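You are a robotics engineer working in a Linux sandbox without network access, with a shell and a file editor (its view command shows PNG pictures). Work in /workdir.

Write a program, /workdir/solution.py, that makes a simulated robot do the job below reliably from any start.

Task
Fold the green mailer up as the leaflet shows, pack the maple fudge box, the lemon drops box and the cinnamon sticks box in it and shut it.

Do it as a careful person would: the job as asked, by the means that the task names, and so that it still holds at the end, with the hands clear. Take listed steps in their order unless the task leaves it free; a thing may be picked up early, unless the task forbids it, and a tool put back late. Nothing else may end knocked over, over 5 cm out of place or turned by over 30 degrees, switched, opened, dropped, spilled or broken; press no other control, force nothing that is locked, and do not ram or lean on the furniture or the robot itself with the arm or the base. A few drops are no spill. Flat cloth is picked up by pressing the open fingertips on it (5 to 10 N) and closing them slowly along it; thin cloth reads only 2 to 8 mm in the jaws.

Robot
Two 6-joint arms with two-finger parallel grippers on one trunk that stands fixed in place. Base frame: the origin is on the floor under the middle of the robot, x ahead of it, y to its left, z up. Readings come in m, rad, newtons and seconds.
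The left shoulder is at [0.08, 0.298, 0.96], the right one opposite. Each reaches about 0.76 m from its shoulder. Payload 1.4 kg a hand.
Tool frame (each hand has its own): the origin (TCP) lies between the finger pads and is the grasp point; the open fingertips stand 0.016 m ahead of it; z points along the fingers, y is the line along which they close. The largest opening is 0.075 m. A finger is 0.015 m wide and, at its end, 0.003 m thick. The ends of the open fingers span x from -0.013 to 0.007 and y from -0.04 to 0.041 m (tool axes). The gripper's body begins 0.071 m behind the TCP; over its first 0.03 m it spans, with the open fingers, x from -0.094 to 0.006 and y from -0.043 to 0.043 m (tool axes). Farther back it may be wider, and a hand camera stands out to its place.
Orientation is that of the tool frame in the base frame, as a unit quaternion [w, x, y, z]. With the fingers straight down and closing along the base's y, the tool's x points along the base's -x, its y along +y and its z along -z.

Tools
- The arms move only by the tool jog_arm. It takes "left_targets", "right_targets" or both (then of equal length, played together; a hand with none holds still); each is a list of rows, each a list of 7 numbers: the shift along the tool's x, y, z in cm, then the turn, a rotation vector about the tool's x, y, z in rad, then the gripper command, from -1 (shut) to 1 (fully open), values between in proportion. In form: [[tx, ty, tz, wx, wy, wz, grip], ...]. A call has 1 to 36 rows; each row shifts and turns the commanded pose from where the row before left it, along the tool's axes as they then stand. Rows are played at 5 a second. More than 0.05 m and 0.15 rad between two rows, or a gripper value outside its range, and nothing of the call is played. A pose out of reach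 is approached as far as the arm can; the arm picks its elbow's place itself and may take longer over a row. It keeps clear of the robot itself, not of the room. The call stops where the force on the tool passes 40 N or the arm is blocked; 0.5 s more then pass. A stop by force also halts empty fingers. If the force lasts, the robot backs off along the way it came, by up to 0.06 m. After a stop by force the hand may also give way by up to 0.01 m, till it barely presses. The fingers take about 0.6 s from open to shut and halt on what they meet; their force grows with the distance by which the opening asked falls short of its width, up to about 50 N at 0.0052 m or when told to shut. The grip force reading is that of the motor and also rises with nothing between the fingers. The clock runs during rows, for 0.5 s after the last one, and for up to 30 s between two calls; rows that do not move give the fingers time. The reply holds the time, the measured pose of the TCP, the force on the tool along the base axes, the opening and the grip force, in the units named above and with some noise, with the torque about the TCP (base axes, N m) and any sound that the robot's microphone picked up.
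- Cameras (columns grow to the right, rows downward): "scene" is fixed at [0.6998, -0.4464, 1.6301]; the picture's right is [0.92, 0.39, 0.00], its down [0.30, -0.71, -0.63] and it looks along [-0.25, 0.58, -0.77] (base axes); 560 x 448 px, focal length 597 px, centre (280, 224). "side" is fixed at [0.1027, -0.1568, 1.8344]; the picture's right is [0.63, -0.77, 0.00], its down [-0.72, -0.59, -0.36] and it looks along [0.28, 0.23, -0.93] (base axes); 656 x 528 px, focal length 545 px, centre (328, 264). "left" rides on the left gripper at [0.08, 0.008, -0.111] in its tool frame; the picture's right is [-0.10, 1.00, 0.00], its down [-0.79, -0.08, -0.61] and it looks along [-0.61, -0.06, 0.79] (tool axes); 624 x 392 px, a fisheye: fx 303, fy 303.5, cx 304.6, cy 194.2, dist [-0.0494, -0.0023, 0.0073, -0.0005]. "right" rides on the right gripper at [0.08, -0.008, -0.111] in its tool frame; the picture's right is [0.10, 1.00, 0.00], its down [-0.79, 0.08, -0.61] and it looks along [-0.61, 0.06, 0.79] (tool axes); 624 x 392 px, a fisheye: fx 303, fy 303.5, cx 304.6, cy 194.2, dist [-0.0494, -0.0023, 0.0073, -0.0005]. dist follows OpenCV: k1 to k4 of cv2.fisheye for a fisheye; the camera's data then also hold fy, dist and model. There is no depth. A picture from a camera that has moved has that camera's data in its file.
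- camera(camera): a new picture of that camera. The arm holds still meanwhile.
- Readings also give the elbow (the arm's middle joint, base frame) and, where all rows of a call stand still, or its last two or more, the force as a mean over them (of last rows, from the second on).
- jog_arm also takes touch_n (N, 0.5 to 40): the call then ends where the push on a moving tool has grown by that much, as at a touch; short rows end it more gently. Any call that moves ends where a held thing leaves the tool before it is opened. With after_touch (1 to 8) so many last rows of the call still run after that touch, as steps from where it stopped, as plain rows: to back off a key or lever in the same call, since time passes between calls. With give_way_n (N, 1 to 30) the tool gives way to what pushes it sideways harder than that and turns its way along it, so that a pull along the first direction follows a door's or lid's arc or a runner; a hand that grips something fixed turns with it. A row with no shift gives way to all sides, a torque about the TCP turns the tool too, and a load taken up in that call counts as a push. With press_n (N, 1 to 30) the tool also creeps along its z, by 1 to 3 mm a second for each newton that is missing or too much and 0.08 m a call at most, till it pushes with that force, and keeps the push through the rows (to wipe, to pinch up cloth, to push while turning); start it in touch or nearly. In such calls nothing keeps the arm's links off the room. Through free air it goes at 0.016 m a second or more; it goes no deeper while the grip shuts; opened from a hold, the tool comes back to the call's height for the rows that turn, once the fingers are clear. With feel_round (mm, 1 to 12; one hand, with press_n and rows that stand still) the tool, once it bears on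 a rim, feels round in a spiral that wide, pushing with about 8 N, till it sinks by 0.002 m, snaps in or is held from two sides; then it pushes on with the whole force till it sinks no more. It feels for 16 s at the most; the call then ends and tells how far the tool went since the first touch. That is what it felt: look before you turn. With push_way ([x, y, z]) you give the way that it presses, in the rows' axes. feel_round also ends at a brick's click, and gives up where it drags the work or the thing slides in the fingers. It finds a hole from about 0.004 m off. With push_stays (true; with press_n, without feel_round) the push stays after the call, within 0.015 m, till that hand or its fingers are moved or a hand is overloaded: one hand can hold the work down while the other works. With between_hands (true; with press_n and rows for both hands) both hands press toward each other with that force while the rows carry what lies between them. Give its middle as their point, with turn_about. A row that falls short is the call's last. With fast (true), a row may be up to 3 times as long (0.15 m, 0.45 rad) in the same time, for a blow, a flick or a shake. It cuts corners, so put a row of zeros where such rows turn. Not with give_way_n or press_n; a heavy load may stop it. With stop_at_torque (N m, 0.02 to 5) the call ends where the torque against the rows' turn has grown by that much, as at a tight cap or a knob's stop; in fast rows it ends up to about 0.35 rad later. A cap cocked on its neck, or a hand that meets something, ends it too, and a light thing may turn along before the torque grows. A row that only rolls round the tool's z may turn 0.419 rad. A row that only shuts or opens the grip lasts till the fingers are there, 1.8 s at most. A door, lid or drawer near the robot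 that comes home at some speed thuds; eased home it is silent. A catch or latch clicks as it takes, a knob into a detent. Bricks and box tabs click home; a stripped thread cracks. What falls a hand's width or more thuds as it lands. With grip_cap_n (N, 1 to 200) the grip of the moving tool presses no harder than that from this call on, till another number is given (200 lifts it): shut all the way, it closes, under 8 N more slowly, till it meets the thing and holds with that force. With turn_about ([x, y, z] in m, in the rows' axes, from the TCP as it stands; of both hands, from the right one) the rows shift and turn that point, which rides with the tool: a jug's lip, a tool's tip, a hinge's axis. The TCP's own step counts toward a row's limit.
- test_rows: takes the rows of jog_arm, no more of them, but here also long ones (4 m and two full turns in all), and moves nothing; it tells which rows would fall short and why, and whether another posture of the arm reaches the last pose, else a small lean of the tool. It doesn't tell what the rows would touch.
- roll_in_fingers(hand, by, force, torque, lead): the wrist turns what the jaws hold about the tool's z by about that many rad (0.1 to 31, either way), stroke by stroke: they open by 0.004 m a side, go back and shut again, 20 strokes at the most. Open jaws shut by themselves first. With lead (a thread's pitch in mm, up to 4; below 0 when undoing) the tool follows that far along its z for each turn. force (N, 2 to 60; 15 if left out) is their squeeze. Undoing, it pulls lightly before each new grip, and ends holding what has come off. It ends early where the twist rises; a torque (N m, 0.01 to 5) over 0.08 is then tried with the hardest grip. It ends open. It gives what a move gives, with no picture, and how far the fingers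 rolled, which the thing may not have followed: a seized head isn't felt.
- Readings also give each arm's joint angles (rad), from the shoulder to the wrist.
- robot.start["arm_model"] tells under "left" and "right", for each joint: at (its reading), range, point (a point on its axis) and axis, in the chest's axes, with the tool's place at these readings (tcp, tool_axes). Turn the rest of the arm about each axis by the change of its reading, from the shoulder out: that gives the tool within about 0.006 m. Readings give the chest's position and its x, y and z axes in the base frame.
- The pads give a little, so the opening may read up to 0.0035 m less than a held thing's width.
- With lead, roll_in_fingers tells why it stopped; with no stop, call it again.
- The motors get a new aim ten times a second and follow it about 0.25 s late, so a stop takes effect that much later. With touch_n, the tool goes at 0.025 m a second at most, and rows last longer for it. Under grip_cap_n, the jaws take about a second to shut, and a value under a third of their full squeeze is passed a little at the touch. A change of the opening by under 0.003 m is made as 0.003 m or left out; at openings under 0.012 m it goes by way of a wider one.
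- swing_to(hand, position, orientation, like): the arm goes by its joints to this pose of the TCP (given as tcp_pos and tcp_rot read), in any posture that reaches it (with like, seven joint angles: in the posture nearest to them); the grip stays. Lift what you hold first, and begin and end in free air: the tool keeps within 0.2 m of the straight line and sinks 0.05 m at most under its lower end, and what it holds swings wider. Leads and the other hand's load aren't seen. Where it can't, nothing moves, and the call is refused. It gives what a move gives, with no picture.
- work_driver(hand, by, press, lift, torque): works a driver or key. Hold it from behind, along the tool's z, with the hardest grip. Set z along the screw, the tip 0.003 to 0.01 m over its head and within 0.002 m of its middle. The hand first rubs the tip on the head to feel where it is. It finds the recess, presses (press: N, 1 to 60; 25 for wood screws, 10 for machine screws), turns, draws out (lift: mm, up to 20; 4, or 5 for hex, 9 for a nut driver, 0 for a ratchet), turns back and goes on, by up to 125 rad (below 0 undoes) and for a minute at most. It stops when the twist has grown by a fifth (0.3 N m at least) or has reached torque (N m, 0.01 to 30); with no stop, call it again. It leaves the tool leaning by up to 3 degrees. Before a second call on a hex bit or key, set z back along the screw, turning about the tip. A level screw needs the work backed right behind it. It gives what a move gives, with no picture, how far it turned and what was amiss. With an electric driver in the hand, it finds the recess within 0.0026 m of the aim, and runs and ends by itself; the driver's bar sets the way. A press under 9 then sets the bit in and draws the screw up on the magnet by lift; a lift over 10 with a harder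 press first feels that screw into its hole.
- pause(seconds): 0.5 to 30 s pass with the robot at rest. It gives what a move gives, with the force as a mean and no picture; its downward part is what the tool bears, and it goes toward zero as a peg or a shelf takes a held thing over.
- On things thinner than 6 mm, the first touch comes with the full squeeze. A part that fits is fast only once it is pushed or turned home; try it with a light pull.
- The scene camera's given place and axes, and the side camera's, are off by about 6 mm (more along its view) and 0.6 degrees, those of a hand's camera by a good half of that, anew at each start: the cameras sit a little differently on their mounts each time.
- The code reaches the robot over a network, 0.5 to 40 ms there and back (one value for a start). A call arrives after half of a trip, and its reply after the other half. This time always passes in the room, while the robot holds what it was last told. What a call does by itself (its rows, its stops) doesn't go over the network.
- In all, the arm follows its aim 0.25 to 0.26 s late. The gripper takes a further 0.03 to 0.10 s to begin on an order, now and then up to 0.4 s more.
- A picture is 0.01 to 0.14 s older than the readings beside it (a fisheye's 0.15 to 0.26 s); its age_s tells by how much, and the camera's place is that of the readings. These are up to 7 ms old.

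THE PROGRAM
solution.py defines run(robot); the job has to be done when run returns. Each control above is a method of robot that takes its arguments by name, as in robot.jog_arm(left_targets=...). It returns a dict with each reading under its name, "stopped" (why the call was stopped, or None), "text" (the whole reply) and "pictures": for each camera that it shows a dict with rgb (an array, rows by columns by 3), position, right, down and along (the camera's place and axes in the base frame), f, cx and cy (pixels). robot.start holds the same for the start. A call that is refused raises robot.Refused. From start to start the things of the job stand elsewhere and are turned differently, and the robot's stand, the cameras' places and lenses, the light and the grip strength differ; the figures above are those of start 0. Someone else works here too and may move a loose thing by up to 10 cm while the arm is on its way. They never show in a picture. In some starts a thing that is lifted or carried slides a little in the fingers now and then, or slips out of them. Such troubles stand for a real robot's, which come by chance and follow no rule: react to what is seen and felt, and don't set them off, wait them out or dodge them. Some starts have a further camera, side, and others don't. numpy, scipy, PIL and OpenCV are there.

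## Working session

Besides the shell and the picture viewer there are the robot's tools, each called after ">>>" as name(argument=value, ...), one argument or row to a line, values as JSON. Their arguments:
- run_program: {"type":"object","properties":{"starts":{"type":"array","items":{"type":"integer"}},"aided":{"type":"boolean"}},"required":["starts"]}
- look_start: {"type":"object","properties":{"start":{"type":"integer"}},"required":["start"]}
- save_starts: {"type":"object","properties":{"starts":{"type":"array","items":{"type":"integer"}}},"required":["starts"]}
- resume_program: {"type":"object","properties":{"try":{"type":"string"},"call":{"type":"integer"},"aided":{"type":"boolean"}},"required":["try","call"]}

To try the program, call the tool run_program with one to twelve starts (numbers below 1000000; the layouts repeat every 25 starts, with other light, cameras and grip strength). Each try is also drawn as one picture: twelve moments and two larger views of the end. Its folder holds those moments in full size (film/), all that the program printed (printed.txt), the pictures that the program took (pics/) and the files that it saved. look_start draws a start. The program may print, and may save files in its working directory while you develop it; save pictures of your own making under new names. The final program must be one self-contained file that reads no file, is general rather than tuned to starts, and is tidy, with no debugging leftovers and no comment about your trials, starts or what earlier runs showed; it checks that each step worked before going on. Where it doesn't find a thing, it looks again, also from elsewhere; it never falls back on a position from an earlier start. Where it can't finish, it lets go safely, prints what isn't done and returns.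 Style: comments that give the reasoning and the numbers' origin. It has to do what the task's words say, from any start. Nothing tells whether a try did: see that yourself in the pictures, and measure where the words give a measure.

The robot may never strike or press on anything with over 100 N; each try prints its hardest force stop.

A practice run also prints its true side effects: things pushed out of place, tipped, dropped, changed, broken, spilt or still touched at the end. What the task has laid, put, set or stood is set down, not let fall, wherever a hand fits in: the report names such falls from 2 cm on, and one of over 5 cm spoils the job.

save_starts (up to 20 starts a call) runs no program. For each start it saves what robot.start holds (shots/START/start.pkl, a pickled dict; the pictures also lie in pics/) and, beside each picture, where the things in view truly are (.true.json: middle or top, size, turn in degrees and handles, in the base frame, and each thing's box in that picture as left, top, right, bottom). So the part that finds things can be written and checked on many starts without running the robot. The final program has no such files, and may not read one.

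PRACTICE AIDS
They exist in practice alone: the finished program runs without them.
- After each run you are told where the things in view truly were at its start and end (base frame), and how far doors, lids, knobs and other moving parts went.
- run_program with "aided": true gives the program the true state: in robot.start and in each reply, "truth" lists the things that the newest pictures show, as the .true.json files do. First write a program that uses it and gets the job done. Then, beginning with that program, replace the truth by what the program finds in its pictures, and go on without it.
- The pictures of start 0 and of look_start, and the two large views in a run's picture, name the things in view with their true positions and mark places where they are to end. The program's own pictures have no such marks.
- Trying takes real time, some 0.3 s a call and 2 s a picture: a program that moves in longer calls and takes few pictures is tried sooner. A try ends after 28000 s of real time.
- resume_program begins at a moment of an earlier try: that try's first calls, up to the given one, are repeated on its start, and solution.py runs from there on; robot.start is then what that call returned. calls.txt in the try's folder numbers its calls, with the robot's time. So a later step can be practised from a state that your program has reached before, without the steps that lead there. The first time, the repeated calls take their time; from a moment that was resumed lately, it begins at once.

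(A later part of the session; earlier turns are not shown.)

```bash
cd /workdir && cat src/h_jobs.py src/i_pack.py src/j_shut.py
```

```text
# ------------------------------------------------------- the folding strokes
# A crease keeps two thirds of what it was bent beyond 16 degrees, once it has been held
# there for a few seconds. So a wall that is to stand upright is folded nearly flat.
def kept(peak):
    return 0.665 * (peak - 16)


SHUT_TIP = TIP * Z
PINCH_ROLL, OVER_ROLL = 50, 46    # as far as the hand can roll before it meets the table, open and shut


def from_upright(options):
    return np.arccos(np.clip(-options[:, 2, 2], -1, 1)) / DEG


def finger_tips(options, way):
    """Tool points on the tip of that finger which lies in a given direction."""
    return np.sign(options[:, :, 1] @ way)[:, None] * Y + TIP * Z


def lowest_corner(options):
    return 0.005 * np.clip(-20 * options[:, 2, :1], -1, 1) * X


def pinch_jobs(m, name, spots, touch):
    """One fingertip stands on a crease, the other takes the panel's edge; the hand then rolls about the crease."""
    way, hinge = PANELS[name].way, PANELS[name].axis
    options = turn(-hinge * 2.3 * DEG) @ family(way, (-8, 0, 8), [0])    # the outer tip is lower by the card's thickness
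    tips = finger_tips(options, -way) + lowest_corner(options)
    jobs = []
    for x, y in spots:
        anchor = m.at(x, y, 3)
        steps = [Step(anchor, 0.068, m.bent({name: a}), touch, swing=turn(hinge * a * DEG), force=-Z) for a in (0, PINCH_ROLL / 2, PINCH_ROLL)]
        if name == 'front':    # it ends between the shut jaws, and is folded on from there
            steps += [Step(anchor - 0.002 * way, CARD, m.bent({name: 90 + OVER_ROLL}), touch, swing=turn(hinge * OVER_ROLL * DEG), force=-Z),
                      Step(anchor - 0.006 * way, 0.04, m.bent({name: 80}), touch, back=0.085)]
        else:
            steps += [Step(anchor + 0.03 * Z - 0.02 * way, FULL_OPEN, m.bent({name: kept(PINCH_ROLL)}), swing=steps[-1].swing)]
        jobs.append(Job([Step(anchor + 0.025 * Z, FULL_OPEN, m), *steps], options, tips, 0.0003 * np.abs(options[:, :, 2] @ hinge) / DEG))
    return jobs


LEVEL_TIPS = np.concatenate([family(turn(a * DEG * Z) @ X, range(-40, 41, 10), [0]) for a in range(0, 180, 15)])


def press_jobs(m, spots):
    """Both fingertips press a flat part of the card on the table."""
    flat = [name for name in PANELS if m.face(name)[2] > 0.99 and m.on(name, *1000 * PANELS[name].middle)[2] < TABLE + 0.008]
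    return [Job([Step(m.at(x, y, 50), 0.07, m), Step(m.at(x, y, 3), 0.07, m, (*flat, 'table'), force=-Z)],
                LEVEL_TIPS, SHUT_TIP + lowest_corner(LEVEL_TIPS), 0.00005 * from_upright(LEVEL_TIPS)) for x, y in spots]


def hold_jobs(m, s):
    """The far end of a side strip is out of the other hand's way."""
    return press_jobs(m.bent({'inner L': 0, 'inner R': 0, 'top L': 0, 'top R': 0}), [(s * 200, 0), (s * 190, 15)])


def pushing(m, name, x, y, opening=0.0, touch=(), **more):
    """The fingertip on a panel's outer face, but never in the table."""
    point = np.maximum(m.on(name, x, y, -1.5), [-9, -9, TABLE + 0.006])
    return Step(point, opening, m, (name, 'table', *touch), (PANELS[name], *m.frames[name]), **more)


def gripping(m, name, x, y, opening=CARD, **more):
    """The jaws on both faces of a panel; the options are given as on the flat blank."""
    return Step(m.on(name, x, y), opening, m, (name,), swing=m.frames[name][0], shut=opening == CARD, **more)


def back_jobs(m, peak):
    """The lid covers the back wall from behind, so a wing serves as the handle that swings both over."""
    jobs, now = [], m.angle('back')
    for (side, s), (first, last) in itertools.product(SIDES.items(), ((20, -12), (35, -20))):
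        wing = 'wing ' + side

        def at(a, bend, opening=CARD, **more):
            return gripping(m.bent({'back': a, 'lid': np.interp(a, [now, 60], [m.angle('lid'), -20]), wing: bend}), wing, s * 130, 193, opening, **more)
        start, end = at(now, first, 0.07).but(mailer=m), gripping(m.bent({'back': kept(peak)}), wing, s * 130, 193, 0.07)
        arc = [at(a, np.interp(a, [50, 120], [first, last])) for a in np.linspace(now, peak, 9)]
        steps = [start.but(back=0.05, touch=()), start, *arc, at((peak + kept(peak)) / 2, last / 2), end.but(opening=CARD, shut=True), end, end.but(back=0.05)]
        options = np.array([tool_axes(turn(s * a * DEG * Z) @ (-s * X), way * Z) for a in range(-10, 51, 10) for way in (1, -1)])
        jobs.append(Job(steps, options, 0 * Z, 0.0001 * (first - 20)))
    return jobs


def lid_jobs(m, peak, slope=92):
    """From above, the grip on a wing can bear down hard enough to fold the back wall nearly flat."""
    jobs, now, rest = [], m.angle('back'), kept(peak)
    for side, s in SIDES.items():
        wing = 'wing ' + side

        def at(a, opening=CARD, force=0):
            return gripping(m.bent({'back': a, 'lid': slope - a, wing: 0}), wing, s * 104, 210, opening, force=-force * unit([s * 0.15, 0, 1]))
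        start = at(now, 0.07).but(point=m.on(wing, s * 104, 210), mailer=m)
        arc = [at(a, force=np.interp(a, [95, peak], [0, 12])) for a in np.linspace(now, peak, 8)]
        after = m.bent({'back': rest, 'lid': -kept(peak - slope)})
        end = at(rest, 0.07).but(point=at(rest).point + 0.012 * Y, mailer=after)
        steps = [start.but(back=0.04, touch=()), start, start.but(opening=CARD, shut=True), *arc, at((peak + rest) / 2, force=6), at(rest), end,
                 end.but(point=end.point + s * 0.03 * X, back=0.03, touch=())]
        options = np.array([tool_axes(turn(s * a * DEG * Z) @ (-s * X), way * Z) for a in range(55, 81, 5) for way in (1, -1)])
        jobs.append(Job(steps, options, 0 * Z, 0.01 * np.abs(options[:, 0, 2])))
    return jobs


def hand_axes(along, camera, s=1):
    """An orientation given for the mailer's right side by the way of the fingers and of the camera; s = -1 mirrors it."""
    along, camera = np.array([along, camera]) * [s, 1, 1]
    return tool_axes(along, np.cross(along, camera))


LEANS = np.array([turn(np.array(v) * 9 * DEG) for v in itertools.product((0, -1, 1), repeat=3)])


def push_job(m, name, peak, keys, spare=16, openings=0.0, touch=()):
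    """A fingertip pushes a panel over from its outer face and lets it come back.

    Keys give, for some angles of the panel, the spot on it and the hand's orientation."""
    now, rest = m.angle(name), kept(peak)
    angles, xs, ys, axes = zip(*keys)
    orientation = Slerp(angles, Rotation.from_matrix(axes))

    def at(a):
        x, y, opening = (np.interp(a, angles, np.broadcast_to(values, len(keys))) for values in (xs, ys, openings))
        return pushing(m.bent({name: a}), name, x, y, opening, touch, swing=orientation(np.clip(a, angles[0], angles[-1])).as_matrix())
    start, end = at(now - spare).but(mailer=m, touch=touch), at(rest - spare).but(mailer=m.bent({name: rest}), touch=touch)
    arc = [at(a) for a in np.linspace(now, peak, 2 + int((peak - now) / 20))]
    steps = [start.but(back=0.045), start, *arc, at((peak + rest) / 2), at(rest), end, end.but(back=0.045)]
    tip = SHUT_TIP - np.sign(axes[0][:, 1] @ m.face(name)) * Y
    lowest = np.min([finger_points(*step.pose(LEANS, tip), step.opening)[..., 2].min(-1) for step in arc], 0)
    scraping = 2 * np.maximum(TABLE + 0.009 - lowest, 0)    # a finger that slides on the table jams
    return Job(steps, LEANS, tip, 0.008 * Rotation.from_matrix(LEANS).magnitude() + scraping, tip_first=arc[-1:])


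def front_jobs(m, peak):
    return [push_job(m, 'front', peak, [(a, s * 68, -112, hand_axes([-0.12, 0.1, -0.98], X, s)) for a in (0, 180)]) for s in SIDES.values()]


def ear_jobs(m, name, peak):
    """At first an ear is pushed low down: a higher push tips its wall in, and the ear then jams on the flat strip."""
    s, touch = SIDES[name[-1]], ('floor', 'table', 'outer ' + name[-1])
    m = m.bent({name: min(m.angle(name), -10)})    # a second push comes the same way as the first
    if name.startswith('front'):
        keys = [(-50, 85, [-0.3, 0, -0.95]), (-10, 67, [-0.45, 0.3, -0.84]), (60, 67, [-0.55, 0.3, -0.78]), (110, 88, [-0.62, 0.1, -0.78]),
                (150, 88, [-0.65, -0.13, -0.75])]
        return [push_job(m, name, peak, [(a, s * 129, -y, hand_axes(along, s * X, s)) for a, y, along in keys], 20, 0.0, touch)]
    # the wing hangs over a back ear: one finger of the open hand reaches in under it
    keys = [(-50, 85, [-0.54, -0.11, -0.83], [-0.72, -0.42, 0.53]), (-10, 67, [-0.38, -0.15, -0.91], [-0.88, -0.22, 0.4]),
            (60, 67, [-0.38, -0.1, -0.92], [-0.88, -0.22, 0.4]), (110, 88, [-0.32, 0.3, -0.9], [-0.8, -0.58, 0.1]),
            (150, 88, [-0.26, 0.59, -0.77], [-0.65, -0.69, -0.31])]
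    return [push_job(m, name, peak, [(a, s * 129, y, hand_axes(along, camera, s)) for a, y, along, camera in keys], 20, (0.05, 0.05, 0.05, 0.038, 0.026), touch)]


def nudge_jobs(m, wall):
    """Brings a wall back against the stop that its ears make, from wherever friction has left it."""
    if wall == 'front':
        name, spot, axes = wall, (-60, -112), hand_axes([0.05, 0.1, -1], X)
        states = [{wall: a} for a in (m.angle(wall) - 14, 88, 99)]
    else:
        name, spot, axes = 'wing L', (-130, 185), hand_axes([0.3, 0.1, -0.95], [0.6, -0.8, 0.1])
        states = [{wall: a, 'lid': m.angle('lid') + b} for a, b in ((m.angle(wall) - 8, -5), (88, 4), (91, 22))]
    start, *arc = (pushing(m.bent(state), name, *spot, swing=axes) for state in states)
    start = start.but(mailer=m, touch=())
    return [Job([start.but(back=0.04), start, *arc, start, start.but(back=0.04)], LEANS, SHUT_TIP, 0.008 * Rotation.from_matrix(LEANS).magnitude())]


def strip_jobs(m, side):
    """One finger raises a side strip and tips its inner wall over; the other then comes down outside the outer wall."""
    s, (outer, top, inner) = SIDES[side], (f'{part} {side}' for part in ('outer', 'top', 'inner'))
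    ears, strip = {f'{wall} ear {side}': 90 for wall in ('front', 'back')}, (outer, top, inner)
    now, jobs = m.angle(inner) + m.angle(top), []
    options, low = family(X, range(-30, 31, 10), [0]), np.clip(70 * np.sin(now * DEG) - 2, 5, 7)
    tips = finger_tips(options, -s * X)
    for y, tilt in itertools.product((-15, 0, 15), (0, 12)):
        arc = []
        for a, b, r, opening, lean in ((12, 40, 222, 0, 42), (28, 44, 219, 0, 38), (55, 46, 212, 0.035, 28), (80, 48, 206, FULL_OPEN, 12), (91, 52, 204, FULL_OPEN, tilt / 2),
                                       (91, 75, 204, FULL_OPEN, 0), (91, 100, 207, FULL_OPEN, 0), (90, 125, 212, FULL_OPEN, 0), (89, 140, 215, 0.06, 0),
                                       (89, 158, 212, 0.048, 0), (90, 176, 208, 0.036, 0), (90, 180, 205, WALL, 0)):
            bent = m.bent({**ears, outer: a, top: b / 2, inner: b / 2})
            arc.append(pushing(bent, inner, s * r, y, opening, (*strip, *ears), swing=turn(s * Y * max(lean, tilt) * DEG)))
        # the fingertip goes in under the inner wall's edge, clear of the table, on which it would jam
        wedge = [Step(m.at(s * x, y, z), 0, m.bent({inner: b, top: 0}), ('table', inner), None, arc[0].swing)
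                 for x, z, b in ((256, low, now), (234, low, max(now, 25)), (222, 14, 40), (214, 32, 55))]
        steps = [Step(wedge[0].point + 0.04 * Z, 0, m, swing=arc[0].swing), *wedge, *arc,
                 Step(arc[-1].point + [-s * 0.01, 0, 0.065], 0.03, arc[-1].mailer)]
        jobs.append(Job(steps, options, tips, 0.00005 * from_upright(options) + 0.002 * (tilt > 0)))
    return jobs


def wall_jobs(m, side):
    """The jaws take a finished side wall from above: the mailer's best handle."""
    strip = [f'{part} {side}' for part in ('outer', 'top', 'inner', 'front ear', 'back ear')]
    options = family(X, range(-40, 41, 10), [0])
    jobs = []
    for y in (0, -25, -40):
        down = Step(m.at(SIDES[side] * 90, y, 50), WALL, m, strip, force=-Z, shut=True)
        around = down.but(opening=0.035, force=0 * Z, shut=False)
        jobs.append(Job([around.but(point=down.point + 0.06 * Z, touch=()), around, down], options, 0 * Z, 0.00005 * from_upright(options)))
    return jobs


# ----------------------------------------------------------------- packing
# The three boxes, in the task's order (length, width, m). They only fit as a stack.
BOXES = {'maple fudge': (0.115, 0.052, 47), 'lemon drops': (0.100, 0.054, 80), 'cinnamon sticks': (0.108, 0.045, 7)}
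BOX_HEIGHT = 0.016
STACK_AT = np.array([0, -0.002, 0])    # a little to the front, so that the hand clears the lid
GRIP_HEIGHT = 0.006    # of the fingertips over a box's underside; any lower, and the hand meets the mailer's walls


def box_grips():
    """Grips across a box's width, as orientations, tool points (the middle of its underside) and costs."""
    options, along = family(Y, range(-60, 61, 5), [0]), np.array([0, -12, 12, -22, 22, -32, 32]) / 1000
    options, along = np.repeat(options, len(along), 0), np.tile(along, len(options))
    lowest = finger_points(0 * options[:, 0], options, 0)[..., 2].min(-1)
    tcp = along[:, None] * X + (GRIP_HEIGHT - lowest)[:, None] * Z
    return options, -np.einsum('nji,nj->ni', options, tcp), 0.1 * np.abs(along) + 0.00004 * from_upright(options)


GRIPS = box_grips()


class Box:
    def __init__(self, name):
        self.name, (self.length, self.width, self.hue) = name, BOXES[name]
        self.place, self.bottom, self.packed = None, None, False
        self.half = np.array([self.length, self.width, 0]) / 2
        self.points = np.array([self.half * [x, y, 0] + z * Z for x in (-1, -0.5, 0, 0.5, 1) for y in (-1, 1) for z in (0, BOX_HEIGHT)])

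    def block(self):
        return np.r_[self.place[:2], self.bottom], axes_of(self.place), -self.half, self.half + BOX_HEIGHT * Z


def set_job(bottom):
    """Taking a box from a level top, or putting it there."""
    low = Step(bottom * Z, FULL_OPEN, None, ('table',))
    return Job([low.but(point=low.point + 0.05 * Z), low], *GRIPS)


def stack_job(m, box, level):
    low = Step(STACK_AT + (TABLE + CARD + level * BOX_HEIGHT) * Z, box.width + 0.006 + 0.004 * level, m, ('front', 'back', 'floor', 'table'))
    return Job([low.but(point=STACK_AT + (TABLE + 0.095) * Z), low.but(point=STACK_AT + (TABLE + 0.06) * Z), low], *GRIPS)


def grip_stroke(job, hand, grip, score, place):
    return Stroke(job, hand, np.flatnonzero(job.kept == grip)[0], score, place)


class Transfer:
    """A box's way into the mailer: in one grip if that suits both ends, else by a spot on the table where such a grip can take it again."""

    def __init__(self, mailer, box, level):
        self.box, self.ends = box, np.array([box.place, box.place + np.pi * Z])
        self.fetch, self.stack, self.table = set_job(box.bottom), stack_job(mailer.placed(), box, level), set_job(TABLE)

    def price(self, room, mailer):
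        """Ranks the grips at both ends, and gives what speaks against this place of the mailer."""
        self.around = room.with_mailer(mailer).without(self.box.name)
        self.fetching = {hand: offered_ranks(self.fetch, self.around, hand, self.ends) for hand in HANDS}
        self.stacking = {hand: offered_ranks(self.stack, room.without(self.box.name), hand, mailer.place) for hand in HANDS}
        self.direct = max((both.max(), hand, *np.unravel_index(both.argmax(), both.shape))
                          for hand in HANDS for both in [np.minimum(self.fetching[hand], self.stacking[hand])])
        fetch, stack = (max(ranks.max() for ranks in by_hand.values()) for by_hand in (self.fetching, self.stacking))
        return ROOMY - max(self.direct[0], min(fetch, stack) - 0.006 if stack > 0 else -1)

    def plan(self, room, mailer):
        """The strokes that take the box and put it down, and whether it is then packed."""
        if self.price(room, mailer) > 1:
            return None
        score, hand, end, grip = self.direct
        if score > -0.002:
            return grip_stroke(self.fetch, hand, grip, score, self.ends[end]), grip_stroke(self.stack, hand, grip, score, mailer.place), True
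        enough = min(0.001, max(ranks.max() for ranks in self.fetching.values()) - 0.002)
        for spot in self.around.free_spots(self.box):
            if min(np.linalg.norm(spot[:2] - base[:2]) for base in BASE.values()) > 0.5:    # the reach of an upright hand
                continue
            both = np.array([spot, spot + np.pi * Z])
            there = {hand: offered_ranks(self.table, self.around, hand, both) for hand in HANDS}
            if max(np.minimum(there[hand], self.stacking[hand]).max() for hand in HANDS) < 0:
                continue
            for hand in HANDS:
                scores = np.minimum(self.fetching[hand][:, None], there[hand])
                if scores.max() > enough:
                    end, way, grip = np.unravel_index(scores.argmax(), scores.shape)
                    return (grip_stroke(self.fetch, hand, grip, scores.max(), self.ends[end]),
                            grip_stroke(self.table, hand, grip, scores.max(), both[way]), False)
        return None


# ---------------------------------------------------------------- shutting
def tuck_jobs(m, peak, lean=-62):
    """The jaws take the tuck flap by its edge and fold it; the lid goes back meanwhile, which spares the wrist."""
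    jobs, now = [], m.angle('lid')
    for across, first in itertools.product((-75, -60, -45, -30, 30, 45, 60, 75), (10, 35)):
        x, y = np.sign(across) * min(1.5 * abs(across), 30 + abs(across) / 2, 62), np.interp(abs(across), [0, 60, 90], [287, 282, 272])

        def at(a, lid, opening=CARD):
            return gripping(m.bent({'tuck': a, 'lid': lid}), 'tuck', x, y, opening)
        start, end = at(first, now, 0.06).but(point=m.on('tuck', x, y), mailer=m), at(kept(peak), -kept(-lean), 0.06)
        arc = [at(a, np.interp(a, [first, peak], [now, lean])) for a in np.linspace(first, peak, 7)]
        steps = [start.but(back=0.045, touch=()), start, start.but(opening=CARD, shut=True), *arc,
                 at((peak + kept(peak)) / 2, (lean - kept(-lean)) / 2), end.but(opening=CARD, shut=True), end, end.but(back=0.045)]
        options = np.array([tool_axes(turn(-across * DEG * Z) @ -Y, way * Z) for way in (1, -1)])
        jobs.append(Job(steps, options, 0 * Z, 0.00005 * first))
    return jobs


def wing_jobs(m, side, peak):
    """The side of a finger ploughs a wing in by its edge, where the lever is longest; the hand turns along, and the lid gives way to and fro."""
    s, name, lid = SIDES[side], 'wing ' + side, m.angle('lid')
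    options = np.array([hand_axes([-np.sin(inward * DEG), np.cos(inward * DEG), -np.tan(pitch * DEG)], Z, s) @ turn(roll * DEG * Z)
                        for inward in (54, 62, 70) for pitch in (28, 38, 48) for roll in range(0, 360, 20)])
    options = options[(s * options[:, 0, 0] < 0.35) & (s * (turn(-s * 55 * DEG * Z) @ options)[:, 0, 0] < 0.2)]    # a finger's sloping back would catch on the edge

    def at(a, gives=None):
        turned, yields = (np.interp(a, (0, 20, 55, 85, 110, 160), values) for values in ((0, 0, 35, 55, 55, 55), (0, 14, 12, 3, -5, -12)))
        return pushing(m.bent({name: a, 'lid': lid + (yields if gives is None else gives)}), name, s * 144, 186, swing=turn(-s * turned * DEG * Z))
    now, rest = m.angle(name), kept(peak)
    arc = [at(a) for a in np.linspace(now, peak, 2 + int((peak - now) / 20))]
    start, end = at(now - 12).but(mailer=m, aside=s * 0.01 * X, touch=()), at(rest, -4).but(aside=s * 0.018 * X, touch=())
    steps = [start.but(back=0.03, aside=s * 0.025 * X), start, *arc, at((peak + rest) / 2, -8), at(rest, -4), end, end.but(back=0.045)]
    return [Job(steps, options, SHUT_TIP - 0.028 * Z, 0.003 * options[:, 2, 2] ** 2 + 0.002 * np.abs(options[:, 1, 2]))]


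def front_wall_jobs(m):
    options, jobs = family(Z, range(-50, 51, 10), [0], Y), []
    for x in (-50, 50):
        down = gripping(m, 'front', x, -114, force=-Z)
        around = down.but(opening=0.03, force=0 * Z, shut=False)
        jobs.append(Job([around.but(point=down.point + 0.055 * m.way('front'), touch=()), around, down], options, 0 * Z, 0.003 * np.abs(options[:, 0, 2])))
    return jobs


def side_wall_jobs(m):
    return [job for side in SIDES if m.angle('outer ' + side) > 80 for job in wall_jobs(m, side)]


def handle_jobs(m):
    """The flat blank can only be dragged, and does not turn along; a raised wall is a handle."""
    if m.angle('front') < 50:
        return press_jobs(m, [(0, 0), (-130, 0), (130, 0)])
    return side_wall_jobs(m) + front_wall_jobs(m)


def shut_jobs(m):
    """The front finger of the open hand draws the lid forward by the tuck and folds that in; the rear finger then presses the lid down."""
    options, lid, tuck = family(Y, range(-30, 31, 10), [0]), m.angle('lid'), m.angle('tuck')

    def tucking(lid, tuck, tilt, out):
        bent, swing = m.bent({'lid': lid, 'tuck': tuck}), turn(tilt * DEG * X)
        point = bent.on('tuck', 0, 237 + out, -1.5)
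        across = (bent.on('lid', 0, 200, -1.5) - point) @ bent.face('lid') / (swing @ Y @ bent.face('lid'))
        return Step(point, np.interp(lid, (5, 35), (FULL_OPEN, across)), bent, ('tuck', 'lid', 'front'), swing=swing)

    def pressing(lid, tuck, tilt, out):
        bent, swing = m.bent({'lid': lid, 'tuck': tuck}), turn(tilt * DEG * X)
        return Step(bent.on('lid', 0, 127.4 + out, -1.5) - FULL_OPEN * swing @ Y, FULL_OPEN, bent, ('lid',), swing=swing)
    arc = [tucking(a, *(np.interp(a, (lid, 5, 20, 35, 48, 58, 70), values) for values in (
        (tuck, 88, 98, 110, 114, 114, 112), (5, 8, 10, 12, 15, 18, 22), (42, 42, 42, 42, 42, 38, 30)))) for a in (lid, (lid + 5) / 2, 5, 20, 35, 48, 58, 70)]
    start = tucking(lid, tuck - 18, 5, 42).but(mailer=m, touch=())
    down = [pressing(70, 102, 22, 62), pressing(80, 95, 17, 66), pressing(90, 90, 12, 68)]
    steps = [start.but(back=0.04), start, *arc, *down, down[-1].but(back=0.06)]
    return [Job(steps, options, finger_tips(options, -Y) + lowest_corner(options), 0.00005 * from_upright(options))]
```

```bash
cd /workdir && cat src/e_plan.py
```

```text
# ---------------------------------------------------------------- planning
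# The trunk's plate, the two arm mounts and the mast; test_rows refuses poses within
# about 0.02 m of them.
TRUNK = [((-0.1, -0.42, 0.81), (0.148, 0.42, 0.85)), ((0.01, 0.255, 0.85), (0.105, 0.345, 1.0)),
         ((0.01, -0.345, 0.85), (0.105, -0.255, 1.0)), ((-0.1, -0.05, 0.85), (0.04, 0.05, 1.8))]
ROOMY = 0.012    # more spare room than this is no better


def finger_gap(local, opening):
    """Distance from points in tool axes to the nearer finger, below zero inside it."""
    depth = TIP - local[..., 2]
    out = np.abs(local[..., 1]) - opening / 2
    thick, back = (np.interp(depth, FIN[:, 0] / 1000, FIN[:, k] / 1000) for k in (1, 2))
    return np.max([-depth, depth - 0.085, local[..., 0] - 0.006, 0.72 * (back - local[..., 0]), -out, 0.95 * (out - thick)], 0)


def hand_room(p, R, opening, mailer, touch=()):
    """Spare room (m) between tool poses and the mailer or the table; what is meant to be touched counts as roomy."""
    centres, tips = p[:, None] + HAND_BALLS[:, :3] @ np.swapaxes(R, -1, -2), finger_points(p, R, opening)
    spare = [(centres[..., 2] - HAND_BALLS[:, 3]).min(-1) - TABLE - 0.004,
             tips[..., 2].min(-1) - TABLE + 0.014 * ('table' in touch)]
    rail = p[:, None] + RAIL_POINTS @ np.swapaxes(R, -1, -2)
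    spare.append(rail[..., 2].min(-1) - TABLE - 0.002)
    if mailer is not None:
        spare += [(mailer.gap(centres, PANELS) - HAND_BALLS[:, 3]).min(-1) - 0.002, mailer.gap(rail, PANELS).min(-1)]
        rims = mailer.rims()
        rims = rims[np.all((rims > rail.min((0, 1)) - 0.02) & (rims < rail.max((0, 1)) + 0.02), 1)]
        spare.append(box_gap((rims - p[:, None]) @ R, *RAIL).min(-1, initial=1))
        for names, grace in (([n for n in PANELS if n not in touch], 0), ([n for n in PANELS if n in touch], 0.014)):
            if names:
                rims = mailer.rims(names)
                rims = rims[np.all((rims > tips.min((0, 1)) - 0.02) & (rims < tips.max((0, 1)) + 0.02), 1)]
                spare.append(mailer.gap(tips, names).min(-1) + grace)
                spare.append(finger_gap((rims - p[:, None]) @ R, opening).min(-1, initial=1) + grace)
    return np.min(spare, 0)


class Room:
    """Everything but the mailer that an arm has to keep clear of."""

    def __init__(self):
        self.blocks = {}    # things on the table: origin, axes, low corner, high corner
        self.edges = []    # of the table: a point, and the way onto the table
        self.cleared = None    # where the flat blank lay at first: nothing else stands there

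    def with_mailer(self, mailer):
        """The room with the folded-up tray and each panel of its lid as further blocks."""
        room = copy.copy(self)
        room.blocks = {**self.blocks, 'tray': (mailer.origin, mailer.axes, -TRAY * [1, 1, 0], TRAY)}
        for name in SUBTREE['lid']:
            (R, t), corners = mailer.frames[name], PANELS[name].corners
            room.blocks[name] = t, R, corners.min(0) - 0.004, corners.max(0) + 0.004
        return room

    def without(self, name):
        room = copy.copy(self)
        room.blocks = {key: block for key, block in self.blocks.items() if key != name}
        return room

    def free_spots(self, box):
        """Places on the table where a box can be put aside, the nearest to it first."""
        grid = np.array(list(itertools.product(np.arange(-0.21, 0.22, 0.03), np.arange(-0.12, 0.28, 0.03), [0])))
        spots = np.array([[x, y, yaw * DEG] for x, y, _ in to_room(self.cleared, grid) for yaw in range(-90, 90, 30)])
        points = to_room(spots[:, None], box.points + TABLE * Z)
        spots = spots[(self.gap(points).min(1) > 0.03) & (self.inland(points).min(1) > 0.02)]
        return spots[np.argsort(np.linalg.norm(spots[:, :2] - box.place[:2], axis=1), kind='stable')]

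    def gap(self, points, guard=0.0):
        gaps = [box_gap(points, low, high) - guard for low, high in TRUNK]
        gaps += [box_gap(points, low, high, origin, axes) for origin, axes, low, high in self.blocks.values()]
        return np.min(gaps, 0)

    def inland(self, points):
        """How far points lie from the table's edges."""
        return np.min([(points - point) @ way for point, way in self.edges], 0)

    def fits(self, mailer, places):
        """Spare room (m) of the mailer at each place: off everything else, its floor on the table."""
        own = mailer.placed()
        rims, floor = (to_room(places[:, None], own.rims(names)[::3]) for names in (PANELS, ['floor']))
        return np.minimum(self.gap(rims).min(-1) - 0.008, self.inland(floor).min(-1))

    def clearance(self, hand, q, opening, rest=None, mailer=None, place=np.zeros(3), guard=0.018):
        """Spare room (m) of each joint vector. The mailer counts for the links only: hand_room has the hand."""
        p, R, _, _ = forward(hand, q)
        centres, radii = arm_balls(hand, q)
        tips = hand_corners(p, R, opening)
        points, size = np.concatenate([centres, tips], -2), np.r_[radii + 0.004, np.zeros(tips.shape[-2])]
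        gap = self.gap(points, guard) - size
        gap[..., len(radii) - 2:len(radii)] = 1    # the upper arm stands on its mount
        spare = [0.12 * (joint_room(q) - 0.03), (centres[..., 2] - radii).min(-1) - TABLE - 0.004, gap.min(-1)]
        if rest is not None:
            gaps = cdist(points.reshape(-1, 3), rest[0]) - rest[1]
            spare.append((gaps.min(-1).reshape(gap.shape) - size).min(-1) - 0.018)
        if mailer is not None:
            links = slice(len(HAND_BALLS), None)
            local = (centres[:, links] - (place * [1, 1, 0])[..., None, :]) @ axes_of(place)
            spare.append((mailer.gap(local, PANELS) - radii[links]).min(-1) - 0.006)
        return np.min(spare, 0)


def arm_bulk(hand, q, opening):
    """An arm as an obstacle for the other one."""
    centres, radii = arm_balls(hand, q)
    p, R, _, _ = forward(hand, q)
    fins = np.array([[x, s * (opening * 500 + y), z] for s in (1, -1)
                     for x, y, z in ((-2, 2, 8), (-6, 4, -10), (-8, 6, -30), (-30, 6, -30), (-8, 10, -55), (-45, 10, -55), (-80, 10, -60))])
    return np.vstack([centres, p + fins @ R.T / 1000]), np.r_[radii, [0.008, 0.012, 0.015, 0.015, 0.018, 0.018, 0.018] * 2]


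def apart(a, b):
    """The gap between two sets of balls."""
    return (cdist(a[0], b[0]) - a[1][:, None] - b[1]).min()


def spread(along, most, rolls=24, step=10):
    """Tool orientations whose fingers point within so many degrees of a direction."""
    first = tool_axes(along, np.cross(along, [0.6, 0.48, 0.64]))
    out = []
    for lean in np.arange(0, most + 1, step) * DEG:
        for way in np.linspace(0, 2 * np.pi, max(1, round(2 * np.pi * np.sin(lean) / (step * DEG))), endpoint=False):
            out.append(first @ turn(lean * np.array([np.cos(way), np.sin(way), 0])))
    spins = np.array([turn(2 * np.pi * k / rolls * Z) for k in range(rolls)])
    return (np.array(out)[:, None] @ spins).reshape(-1, 3, 3)


def family(close, leans, tilts, along=-Z):
    """Orientations that close along a direction, either way round: leant about it, then tilted toward it."""
    side = unit(np.cross(close, along))
    return np.array([turn(side * tilt * DEG) @ turn(close * lean * DEG) @ tool_axes(along, way * close)
                     for way in (1, -1) for lean in leans for tilt in tilts])


def axes_of(place):
    c, s = np.cos(place[..., 2, None]), np.sin(place[..., 2, None])
    return np.stack([c * X + s * Y, c * Y - s * X, Z + 0 * c], -1)


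def to_room(place, p, R=None):
    """From the frame of something that stands at x, y and yaw to the base frame."""
    place = np.asarray(place, float)
    axes = axes_of(place)
    p = (axes @ p[..., None])[..., 0] + place * [1, 1, 0]
    return p if R is None else (p, axes @ R)


class Step:
    """One waypoint of a stroke: where a point of the tool is to be, for an orientation yet to be chosen.

    A tool point's y counts in half openings, so that it rides on a finger. With against, the
    fingers stand back from the point as far as their shape needs to just touch that panel.
    """

    def __init__(self, point, opening, mailer, touch=(), against=None, swing=np.eye(3),
                 force=0 * Z, torque=0 * Z, shut=False, back=0.0, aside=0 * Z):
        self.point, self.opening, self.mailer, self.touch, self.against = point, opening, mailer, touch, against
        self.swing, self.force, self.torque, self.shut, self.back, self.aside = swing, force, torque, shut, back, aside

    def but(self, **changes):
        return Step(**{**vars(self), **changes})

    def pose(self, R, tip):
        R = self.swing @ R
        p = self.point - (R @ (tip * [1, self.opening / 2, 1])[..., None])[..., 0]
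        if self.against is None:
            return p - self.back * R[..., 2] + self.aside, R
        panel, axes, origin = self.against
        away = unit(np.maximum(-axes[:, 2], [-1, -1, 0]) + 1e-6 * axes @ panel.way)
        walls, limits = np.vstack([panel.normals, -Z]), np.r_[panel.limits, CARD / 2]
        rate, shift = walls @ (away @ axes) + 1e-9, 0
        for side in (1, -1) if self.opening < 0.005 else (tip[..., 1, None, None],):
            points = p[..., None, :] + (FINGER_EDGES + self.opening / 2 * Y) * (X + side * Y + Z) @ np.swapaxes(R, -1, -2)
            ends = (limits - (points - origin) @ axes @ walls.T) / rate
            leave, enter = ends[..., rate > 0].min(-1), ends[..., rate < 0].max(-1, initial=-1)
            shift = np.maximum(shift, np.where(enter < leave, leave, 0).max(-1))
        return p + shift[..., None] * away - self.back * R[..., 2] + self.aside, R


class Job:
    """A stroke in the mailer's own frame, with those hand orientations that fit the mailer's shape."""

    def __init__(self, steps, options, tips, cost=0, tip_first=()):
        tips, cost = np.broadcast_to(tips, (len(options), 3)), cost + np.zeros(len(options))
        for step in tip_first:    # here the fingertip itself should push, not the finger's side
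            p, R = step.pose(options, tips)
            cost = cost + 0.5 * np.linalg.norm(p + (R @ (tips * [1, step.opening / 2, 1])[..., None])[..., 0] - step.point, axis=1)
        alive, spare = np.flatnonzero(cost < 0.012), np.full(len(options), ROOMY)
        for step in steps[::-1]:
            if len(alive):
                spare[alive] = np.minimum(spare[alive], hand_room(*step.pose(options[alive], tips[alive]), step.opening, step.mailer, step.touch))
                alive = alive[spare[alive] > 0]
        self.kept, self.offered = alive, len(options)
        self.steps, self.options, self.tips, self.cost, self.spare = steps, options[alive], tips[alive], cost[alive], spare[alive]
        self.poses = [step.pose(self.options, self.tips) for step in steps]

    def swept(self):
        """Points 0.02 m apart on the way of the card's moving edges."""
        rims = np.array([step.mailer.rims() if step.mailer else np.zeros((0, 3)) for step in self.steps])
        rims = rims[:, np.linalg.norm(rims - rims[0], axis=2).max(0) > 0.01]
        points = np.linspace(rims[:-1], rims[1:], 4).reshape(-1, 3)
        return points[np.unique(np.round(points / 0.02), axis=0, return_index=True)[1]]

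    def rank(self, room, hand, places, rest=None):
        """For each place of the mailer and each orientation: the spare room less the cost, or -1 where it does not fit."""
        shape = places.shape[:-1] + self.spare.shape
        at, k = (index.ravel() for index in np.indices((places.size // 3, len(self.spare))))
        places, spare, score = places.reshape(-1, 3)[at], self.spare[k], np.full(len(k), -1.0)
        alive = np.arange(len(k))
        for thorough, (step, (p, R)) in itertools.product((False, True), list(zip(self.steps, self.poses))):
            if len(alive):
                q = inverse(hand, *to_room(places[alive], p[k[alive]], R[k[alive]]))
                left = 0.12 * (joint_room(q) - 0.03)
                if thorough:    # a push is asked for as a pose beyond the true one, and the trunk's guard goes by that
                    left = room.clearance(hand, q, step.opening, rest, step.mailer, places[alive], 0.033 if step.force.any() else 0.02)
                if step.force.any():    # fingers press only where the table is
                    for side in (-0.5, 0.5):
                        tip = step.point + side * step.opening * R[k[alive], :, 1] * (self.tips[k[alive], 1:2] == 0)
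                        left = np.minimum(left, room.inland(to_room(places[alive], tip)) - 0.008)
                spare[alive] = np.minimum(spare[alive], left)
                alive = alive[spare[alive] > 0]
        _, first, same = np.unique(at[alive], return_index=True, return_inverse=True)
        alive = alive[room.gap(to_room(places[alive[first], None], self.swept)).min(-1, initial=1)[same] > 0.004]
        score[alive] = spare[alive] - self.cost[k[alive]]
        return score.reshape(shape)


def offered_ranks(job, room, hand, places):
    """A job's ranks in the order of the orientations that it was offered."""
    score = np.full(places.shape[:-1] + (job.offered,), -1.0)
    score[..., job.kept] = job.rank(room, hand, places)
    return score


class Stroke:
    """A job, with the hand and the orientation chosen for it."""

    def __init__(self, job, hand, k, score, place):
        self.job, self.hand, self.score, self.place = job, hand, score, place
        self.steps, self.R, self.tip = job.steps, job.options[k], job.tips[k]
        self.shift = np.zeros(3)    # corrects for where the arm was found to be

    def pose(self, step):
        return to_room(self.place, *step.pose(self.R, self.tip))

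    def joints(self, step):
        return inverse(self.hand, *self.pose(step))

    def bulk(self):
        """What the other arm has to keep clear of meanwhile."""
        card = to_room(self.place, self.job.swept)
        parts = [arm_bulk(self.hand, self.joints(step), step.opening) for step in self.steps] + [(card, np.full(len(card), -0.012))]
        return np.vstack([centres for centres, _ in parts]), np.concatenate([radii for _, radii in parts])


def best_strokes(room, jobs, hand, place, rest=None, count=1):
    found = []
    for job in jobs:
        score = job.rank(room, hand, place, rest)
        found += [Stroke(job, hand, k, score[k], place) for k in np.argsort(-score)[:count] if score[k] > -1]
    return sorted(found, key=lambda stroke: -stroke.score)[:count]


def best_pair(room, jobs, holds, place, hands=HANDS, tries=4):
    """The best stroke for a working hand and, if holds are given, for the hand that holds the mailer meanwhile."""
    best = (-1, None, None)
    for hand in hands:
        for work in best_strokes(room, jobs, hand, place, None, tries if holds else 1):
            if work.score <= best[0]:
                break
            for hold in best_strokes(room, holds, other(hand), place, work.bulk()) if holds else [None]:
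                score = min(work.score, hold.score if hold else 1)
                if score > best[0]:
                    best = score, work, hold
    return best


PARK = {'left': np.array([0.9, -0.25, 1.65, 1.3, 0, 0]), 'right': np.array([-0.9, -0.25, 1.65, 1.3, 0, 0])}


def route(room, hand, start, goal, opening, mailer, rest, load=None):
    """A way between two postures through free air, as joint vectors; by other postures where the straight one is blocked."""
    def leg(a, b, step=0.05):
        n = max(1, int(np.ceil(np.abs((b - a) * [1.2, 1.2, 1, 0.8, 0.8, 0.6]).max() / step)))
        return a + (b - a) * np.arange(1, n + 1)[:, None] / n

    def spare(q):
        p, R, _, _ = forward(hand, q)
        gaps = [room.clearance(hand, q, opening, rest, mailer), hand_room(p, R, opening, mailer)]
        if load is not None:
            points = p[:, None] + load @ np.swapaxes(R, -1, -2)
            gaps += [gap.min(-1) - 0.005 for gap in (room.gap(points), mailer.gap(points, PANELS), points[..., 2] - TABLE)]
        return np.min(gaps, 0)
    ends = spare(np.array([start, goal]))

    def clear(a, b):
        q = leg(a, b, 0.03)
        # near its two ends a way may be as tight as they are
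        need = np.minimum(0.018, np.min([e - 0.003 + 0.04 * np.abs(q - x).max(1) for e, x in zip(ends, (start, goal))], 0))
        return np.all(spare(q[::5]) > need[::5]) and np.all(spare(q) > need)
    if clear(start, goal):
        return leg(start, goal, 0.075)
    rng = np.random.default_rng(0)
    trees = [{(): start}, {(): goal}]
    for k in range(1500):
        grow, meet = trees[k % 2], trees[1 - k % 2]
        base = start + (goal - start) * rng.uniform(-0.1, 1.1)
        lift = np.array([0, -1, -0.1, 0.5, 0, 0]) * rng.uniform(0, 0.9)
        q = np.clip(base + lift + rng.normal(0, min(0.5, 0.12 + k / 500), 6), Q_LOW + 0.2, Q_HIGH - 0.2)
        key = min(grow, key=lambda n: np.abs(grow[n] - q).sum())
        q = grow[key] + (q - grow[key]) * min(1, rng.uniform(0.3, 1.5) / np.abs(q - grow[key]).max())
        if not clear(grow[key], q):
            continue
        key += (k,)
        grow[key] = q
        near = min(meet, key=lambda n: np.abs(meet[n] - q).sum())
        if clear(q, meet[near]):
            way = [grow[key[:i]] for i in range(len(key) + 1)] + [meet[near[:i]] for i in range(len(near), -1, -1)]
            way, short = way[::-1] if k % 2 else way, [start]
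            while len(way) > 1:
                way = way[next(i for i in range(len(way) - 1, 0, -1) if i == 1 or clear(way[0], way[i])):]
                short.append(way[0])
            return np.vstack([leg(a, b, 0.075) for a, b in zip(short, short[1:])])
    raise Failed(f'no free way for the {hand} arm')
```

```bash
cd /workdir && cat src/l_watch.py src/d_mailer.py
```

```text
# ------------------------------------------------------------------ looking
FIXED = ('scene', 'side')
# High postures from which the hands' cameras sweep the table: azimuth and wrist pitch of the left arm.
LOOK_ROUND = [((0.5, 1.3), (-0.4, 1.3)), ((1.1, 1.1), (0.05, 0.9))]


class Watcher(Worker):
    """Keeps track of where things are."""

    def __init__(self, robot):
        super().__init__(robot)
        self.boxes = [Box(name) for name in BOXES]

    def look_round(self, postures):
        views = []
        for hand, s in zip(HANDS, (1, -1)):
            self.park(other(hand))
            for azimuth, pitch in postures:
                self.travel(hand, np.r_[s * azimuth, PARK[hand][1:3], pitch, 0, 0])
                views += self.views([hand])
            self.park(hand)
        return self.views(FIXED) + views

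    def adopt(self, views, reach, yaws):
        """Searches each view for the mailer, and fits them one by one, the clearest first. Gives those that fit."""
        finds = [find_mailer([view], self.mailer, reach, yaws) for view in views]
        order, fitting = np.argsort([-score for score, _ in finds]), []
        for k, value, size in zip((0, 1, 5), finds[order[0]][1], (0.02, 0.02, 0.1)):
            self.eyes.reset(k, value, size)
        for k in order:
            fit = self.eyes.fit([views[k]])
            if fit.matches and fit.found.sum() > 40:
                self.eyes.accept(fit.state, fit.spread)
                fitting.append(views[k])
        for view in views:
            view.place(self.eyes.state)
        return fitting

    def survey(self):
        """Finds the blank, the leaflet, the boxes on their board and the table's edge."""
        views = []
        self.eyes.reset(0, 0.4, 0.4)    # the middle of what the arms can reach
        for postures in LOOK_ROUND:
            views += self.look_round(postures)
            if len(self.adopt(views, 0.45, np.arange(-180, 180, 8) * DEG)) < 2:
                continue
            mailer = self.mailer
            seen, leaflet = find_leaflet(views, mailer)
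            _, near, _ = max((find_box(views, box, mailer.place, 0.55, [ON_BOARD]) for box in self.boxes[1:]), key=lambda found: found[0])
            _, board = find_board(views, near)
            finds = [find_box(views, box, board, 0.16, [ON_BOARD]) for box in self.boxes]
            print('survey', round(seen, 2), [round(f[0], 2) for f in finds])    #D
            if min(seen, *(score for score, _, _ in finds)) > 0.6:
                break
        else:
            raise Failed('the mailer, its leaflet or a box is not to be seen')
        half = np.array([*BOARD[:2], 0]) / 2 + [0.003, 0.003, 0]
        self.room.blocks.update(leaflet=leaflet_block(leaflet), board=(np.r_[board[:2], TABLE], axes_of(board), -half, half + BOARD[2] * Z))
        for box, (_, place, _) in zip(self.boxes, finds):
            self.put(box, place)
        # the board lies square to the table, and the leaflet faces the front edge
        self.room.edges = find_table_edges(views, mailer, board[2] + np.pi * round((leaflet[2] - board[2]) / np.pi))
        self.room.cleared = mailer.place

    def stack_top(self, box):
        return TABLE + CARD + BOX_HEIGHT * sum(b.packed for b in self.boxes if b is not box)

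    def put(self, box, place):
        """Notes where a box is, which also tells what it lies on."""
        middle, (origin, axes, low, high) = np.r_[place[:2], TABLE + 0.001], self.room.blocks['board']
        box.packed = box_gap(middle, -TRAY * [0.6, 0.6, 0], TRAY * [0.6, 0.6, 1], self.mailer.origin, self.mailer.axes) < 0
        box.place, box.bottom = place, self.stack_top(box) if box.packed else ON_BOARD if box_gap(middle, low, high, origin, axes) < 0 else TABLE
        self.room.blocks[box.name] = box.block()
        if box.packed:
            del self.room.blocks[box.name]

    def calibrate(self):
        """Close views of the flat blank tell each camera's seat on its hand, and how far the joints are from their readings."""
        for hand in HANDS:
            seated = False
            for x, y, spare in ((0, 60, False), (0, 130, True), (0, 0, True), (-110, -60, False), (110, -60, False)):
                if not (seated and spare) and self.view_from([hand], self.mailer.at(x, y, 0), [0.2, 0.23], *(() if x else (-0.1, 0.015))):
                    views = self.views([hand])
                    seated = seated or self.eyes.fit_fingers(views[0])
                    if not self.check(views):
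                        self.inspect(hand, {})
            print('fingers', hand, seated)    #D
            self.park(hand)

    def check(self, views):
        """Corrects the arms and the mailer by pictures, if they show it about where it should be."""
        self.eyes.loosen(0.0007, 0.2)
        fit = self.eyes.fit(views)
        if fit.matches:
            self.eyes.accept(fit.state, fit.spread)
        return fit.matches

    def aim(self, stroke):
        """Has a look from where the hand is, and aims its stroke anew."""
        views = self.views([stroke.hand])
        seen = self.check(views) or self.check(views + self.views(FIXED))
        if not seen or np.abs((self.mailer.place - stroke.place) / [0.015, 0.015, 0.08]).max() > 1:
            raise Moved('the mailer is not where it was')
        stroke.place = self.mailer.place

    def take(self, stroke):
        self.begin(stroke)
        self.aim(stroke)

    def judge(self, views, result):
        """The best fit among the shapes between the last known one and that which a stroke should have left."""
        before, fits = {name: self.mailer.angle(name) for name in result}, []
        span = max([abs(result[name] - before[name]) for name in result], default=0)
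        for share in np.linspace(1, 0, 1 + int(np.ceil(span / 22))):
            guess = self.eyes.fork()
            for name in result:
                size = 0.5 if name.startswith('top') else np.clip(abs(result[name] - before[name]) / 2, 4, 10)
                guess.expect({name: before[name] + share * (result[name] - before[name])}, size)
            guess.rest(self.holder)
            fits.append(guess.fit(views))
            fits[-1].score += 5 * (share == 1)    # most strokes do what they should
            if fits[0].matches and all(map(fits[0].sure_of, list(result)[:1])):
                break
        return max(fits, key=lambda fit: fit.score)

    def inspect(self, hand, result):
        """Sees how the mailer stands after a stroke: first from where the hand is, then from better places."""
        self.eyes.stir(result)
        known, main, best = self.eyes, list(result)[:1], None
        for k, aim in enumerate((None, 0.2, 0.45, 0.05)):
            if best:
                self.eyes = known.fork()    # the arm goes round the likeliest shape
                self.eyes.state[MAILER] = best.state[MAILER] if best.matches else self.mailer.bent(result).state
                target = np.mean([self.mailer.on(name, *1000 * PANELS[name].middle) for name in (*main, *main, 'floor')], 0)
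                try:
                    hand = self.view_from(self.free_hands(), target, [0.25, 0.3], aim, 0.01) or hand
                finally:
                    self.eyes = known
            if not (best and best.matches):
                fixed = self.views(FIXED)
            views = fixed + self.views([hand])
            best = self.judge(views, result)
            if not best.matches:
                best = max(best, self.find_again(views, result), key=lambda fit: fit.score)
            self.judged(k, best, main)    #D
            if best.matches and (k > 1 or all(map(best.sure_of, main))):
                return self.eyes.accept(best.state, best.spread)
        raise Failed('the mailer is not to be recognised')

    def find_again(self, views, result):
        """Searches as far round the mailer's last place as someone may have moved it."""
        known, fits = self.eyes, []
        for shape in (known.mailer, known.mailer.bent(result))[:1 + bool(result)]:
            for view in views:
                view.place(known.state)
            self.eyes = known.fork()
            self.eyes.moved_to(find_mailer(views, shape, 0.15, shape.yaw + np.arange(-48, 49, 6) * DEG)[1])
            fits.append(self.judge(views, result))
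            self.eyes = known
        return max(fits, key=lambda fit: fit.score)

    def locate(self, box):
        """Looks for a box where it should be, then as far round as it may have been moved, then all over the table."""
        for reach in (0.03, 0.15, 0.5):
            if reach > 0.2:
                views = self.look_round(LOOK_ROUND[0])
            else:
                hand = self.view_from(HANDS, np.r_[box.place[:2], box.bottom], [0.25 + reach / 2, 0.3 + reach / 2], 0.2, 0.02)
                views = self.views([hand, *FIXED])
            score, place, _ = find_box(views, box, box.place, reach, [box.bottom] if reach < 0.1 else [TABLE, ON_BOARD, self.stack_top(box)])
            print('   locate', box.name, reach, round(score, 2))    #D
            if score > 0.5:
                break
        else:
            raise Failed(f'the {box.name} box is not to be seen')
        self.put(box, place)

    def aim_at(self, box, stroke):
        """Has a look from above a box, and aims the stroke anew."""
        views = self.views([stroke.hand])
        score, place, _ = find_box(views, box, box.place, 0.04, [box.bottom])
        _, place, _ = fit_box(views, box, place, box.bottom)
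        place[2] += np.pi * round((stroke.place[2] - place[2]) / np.pi)
        self.aimed(box, score, place)    #D
        if score < 0.5 or np.abs((place - stroke.place) / [0.02, 0.02, 0.2]).max() > 1:
            raise Moved('it is not where it was')
        box.place = stroke.place = place


# -------------------------------------------------------------- the mailer
# The blank's cut, measured on hand-camera pictures (mm; x to its right, y to its lid).
# Each panel: its parent, a point of its crease, the way it points, and its outline.
TABLE, CARD, WALL = 0.75, 0.003, 0.0097
SIDES = {'L': -1, 'R': 1}


def cut_blank():
    def both(half):
        return half + [(-x, y) for x, y in half[::-1]]
    ear = [(90, 59), (140, 59), (143, 62), (143, 109.5), (118, 123.7), (90, 125)]
    wing = [(82, 128.5), (99.3, 134.1), (113.5, 142.8), (129.3, 157.7), (144.4, 177), (144.4, 209.6), (82, 231.8)]
    cut = {'floor': (None, (0, 0), (0, 1), both([(93.3, -56.6), (93.3, 56.6)])),
           'front': ('floor', (0, -56.6), (0, -1), both([(90, -127.5), (90, -56.6)])),
           'back': ('floor', (0, 56.6), (0, 1), both([(90, 56.6), (90, 127.4)])),
           'lid': ('back', (0, 127.4), (0, 1), both([(82, 127.4), (82, 237)])),
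           'tuck': ('lid', (0, 237), (0, 1), both([(77.7, 237), (77.7, 279), (74.5, 291), (65.7, 299.9), (53.7, 303.1)]))}
    for side, s in SIDES.items():
        for name, parent, at, outline in (
                ('front ear', 'front', 90, [(x, -y) for x, y in ear]), ('back ear', 'back', 90, ear),
                ('wing', 'lid', 82, wing),
                ('outer', 'floor', 93.3, [(93.3, -58.2), (164.3, -58.2), (164.3, 58.2), (93.3, 58.2)]),
                ('top', 'outer ' + side, 164.3, [(164.3, -54), (171, -54), (171, 54), (164.3, 54)]),
                ('inner', 'top ' + side, 171, [(171, -54), (240.7, -51), (240.7, 51), (171, 54)])):
            cut[f'{name} {side}'] = (parent, (s * at, 0), (s, 0), [(s * x, y) for x, y in outline])
    return cut


class Panel:
    def __init__(self, parent, crease, way, outline):
        self.parent, self.crease, self.way = parent, np.r_[crease, 0] / 1000, np.r_[way, 0.0]
        self.axis = np.cross(self.way, Z)
        self.corners = np.c_[outline, np.zeros(len(outline))] / 1000
        self.edges = np.roll(self.corners, -1, 0) - self.corners
        self.middle = self.corners.mean(0)
        normals = unit(np.cross(self.edges, Z))
        self.normals = normals * np.sign(dot(normals, self.corners - self.middle))[:, None]
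        self.limits = dot(self.normals, self.corners)
        self.rim = np.vstack([a + e * np.arange(0, 1, 1 / np.ceil(np.linalg.norm(e) / 0.008))[:, None]
                              for a, e in zip(self.corners, self.edges)])

    def outside(self, flat):
        return (self.normals @ flat.reshape(-1, 3).T - self.limits[:, None]).max(0).reshape(flat.shape[:-1])


PANELS = {name: Panel(*v) for name, v in cut_blank().items()}
CREASES = list(PANELS)[1:]
INDEX = {name: 6 + k for k, name in enumerate(CREASES)}
SUBTREE = {name: [name] for name in PANELS}    # each panel with all that hangs on it
for _name in CREASES[::-1]:
    SUBTREE[PANELS[_name].parent] += SUBTREE[_name]
TRAY = np.array([0.096, 0.06, 0.075])    # half length, half width and height with the walls up


class Mailer:
    """Its state: the floor's shift and turn (x, y, z, tilt, tilt, yaw) and each crease's angle."""

    def __init__(self, state):
        self.state = np.array(state, float)
        self.yaw, self.place = self.state[5], self.state[[0, 1, 5]]
        self.axes = turn(self.yaw * Z)
        self.origin = np.r_[self.state[:2], TABLE]
        self.frames = {'floor': (turn([*self.state[3:5], 0]) @ self.axes, self.origin + (self.state[2] + CARD / 2) * Z)}
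        for name in CREASES:
            panel = PANELS[name]
            R, t = self.frames[panel.parent]
            folded = R @ turn(panel.axis * self.state[INDEX[name]])
            self.frames[name] = folded, t + (R - folded) @ panel.crease

    def angle(self, name):
        return self.state[INDEX[name]] / DEG

    def bent(self, angles):
        state = self.state.copy()
        for name, angle in angles.items():
            state[INDEX[name]] = angle * DEG
        return Mailer(state)

    def placed(self, place=(0, 0, 0)):
        """The same shape, level on the table at another x, y and yaw; at zero, in its own frame."""
        return Mailer([*place[:2], 0, 0, 0, place[2], *self.state[6:]])

    def at(self, x, y, z):
        """A point given in mm from the floor's middle, z from the table."""
        return self.origin + self.axes @ [x, y, z] / 1000

    def on(self, name, x, y, z=0):
        """A point of a panel, given in mm as on the flat blank, z from the card's middle."""
        R, t = self.frames[name]
        return t + R @ [x, y, z] / 1000

    def way(self, name):
        return self.frames[name][0] @ PANELS[name].way

    def face(self, name):
        """The normal of the panel's inner face, which is up on the flat blank."""
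        return self.frames[name][0][:, 2]

    def hinge(self, name):
        return self.frames[name][0] @ PANELS[name].axis

    def gap(self, points, names):
        columns = points.reshape(-1, 3).T
        gap = np.full(columns.shape[1], 1.0)
        for name in names:
            (R, t), panel = self.frames[name], PANELS[name]
            ways = np.vstack([panel.normals, Z]) @ R.T
            d = ways @ columns - (ways @ t + np.r_[panel.limits, 0])[:, None]
            a, b = d[:-1].max(0), np.abs(d[-1]) - CARD / 2
            gap = np.minimum(gap, np.sqrt(np.maximum(a, 0) ** 2 + np.maximum(b, 0) ** 2) + np.minimum(np.maximum(a, b), 0))
        return gap.reshape(points.shape[:-1])

    def rims(self, names=PANELS):
        return np.vstack([PANELS[name].rim @ self.frames[name][0].T + self.frames[name][1] for name in names])
```

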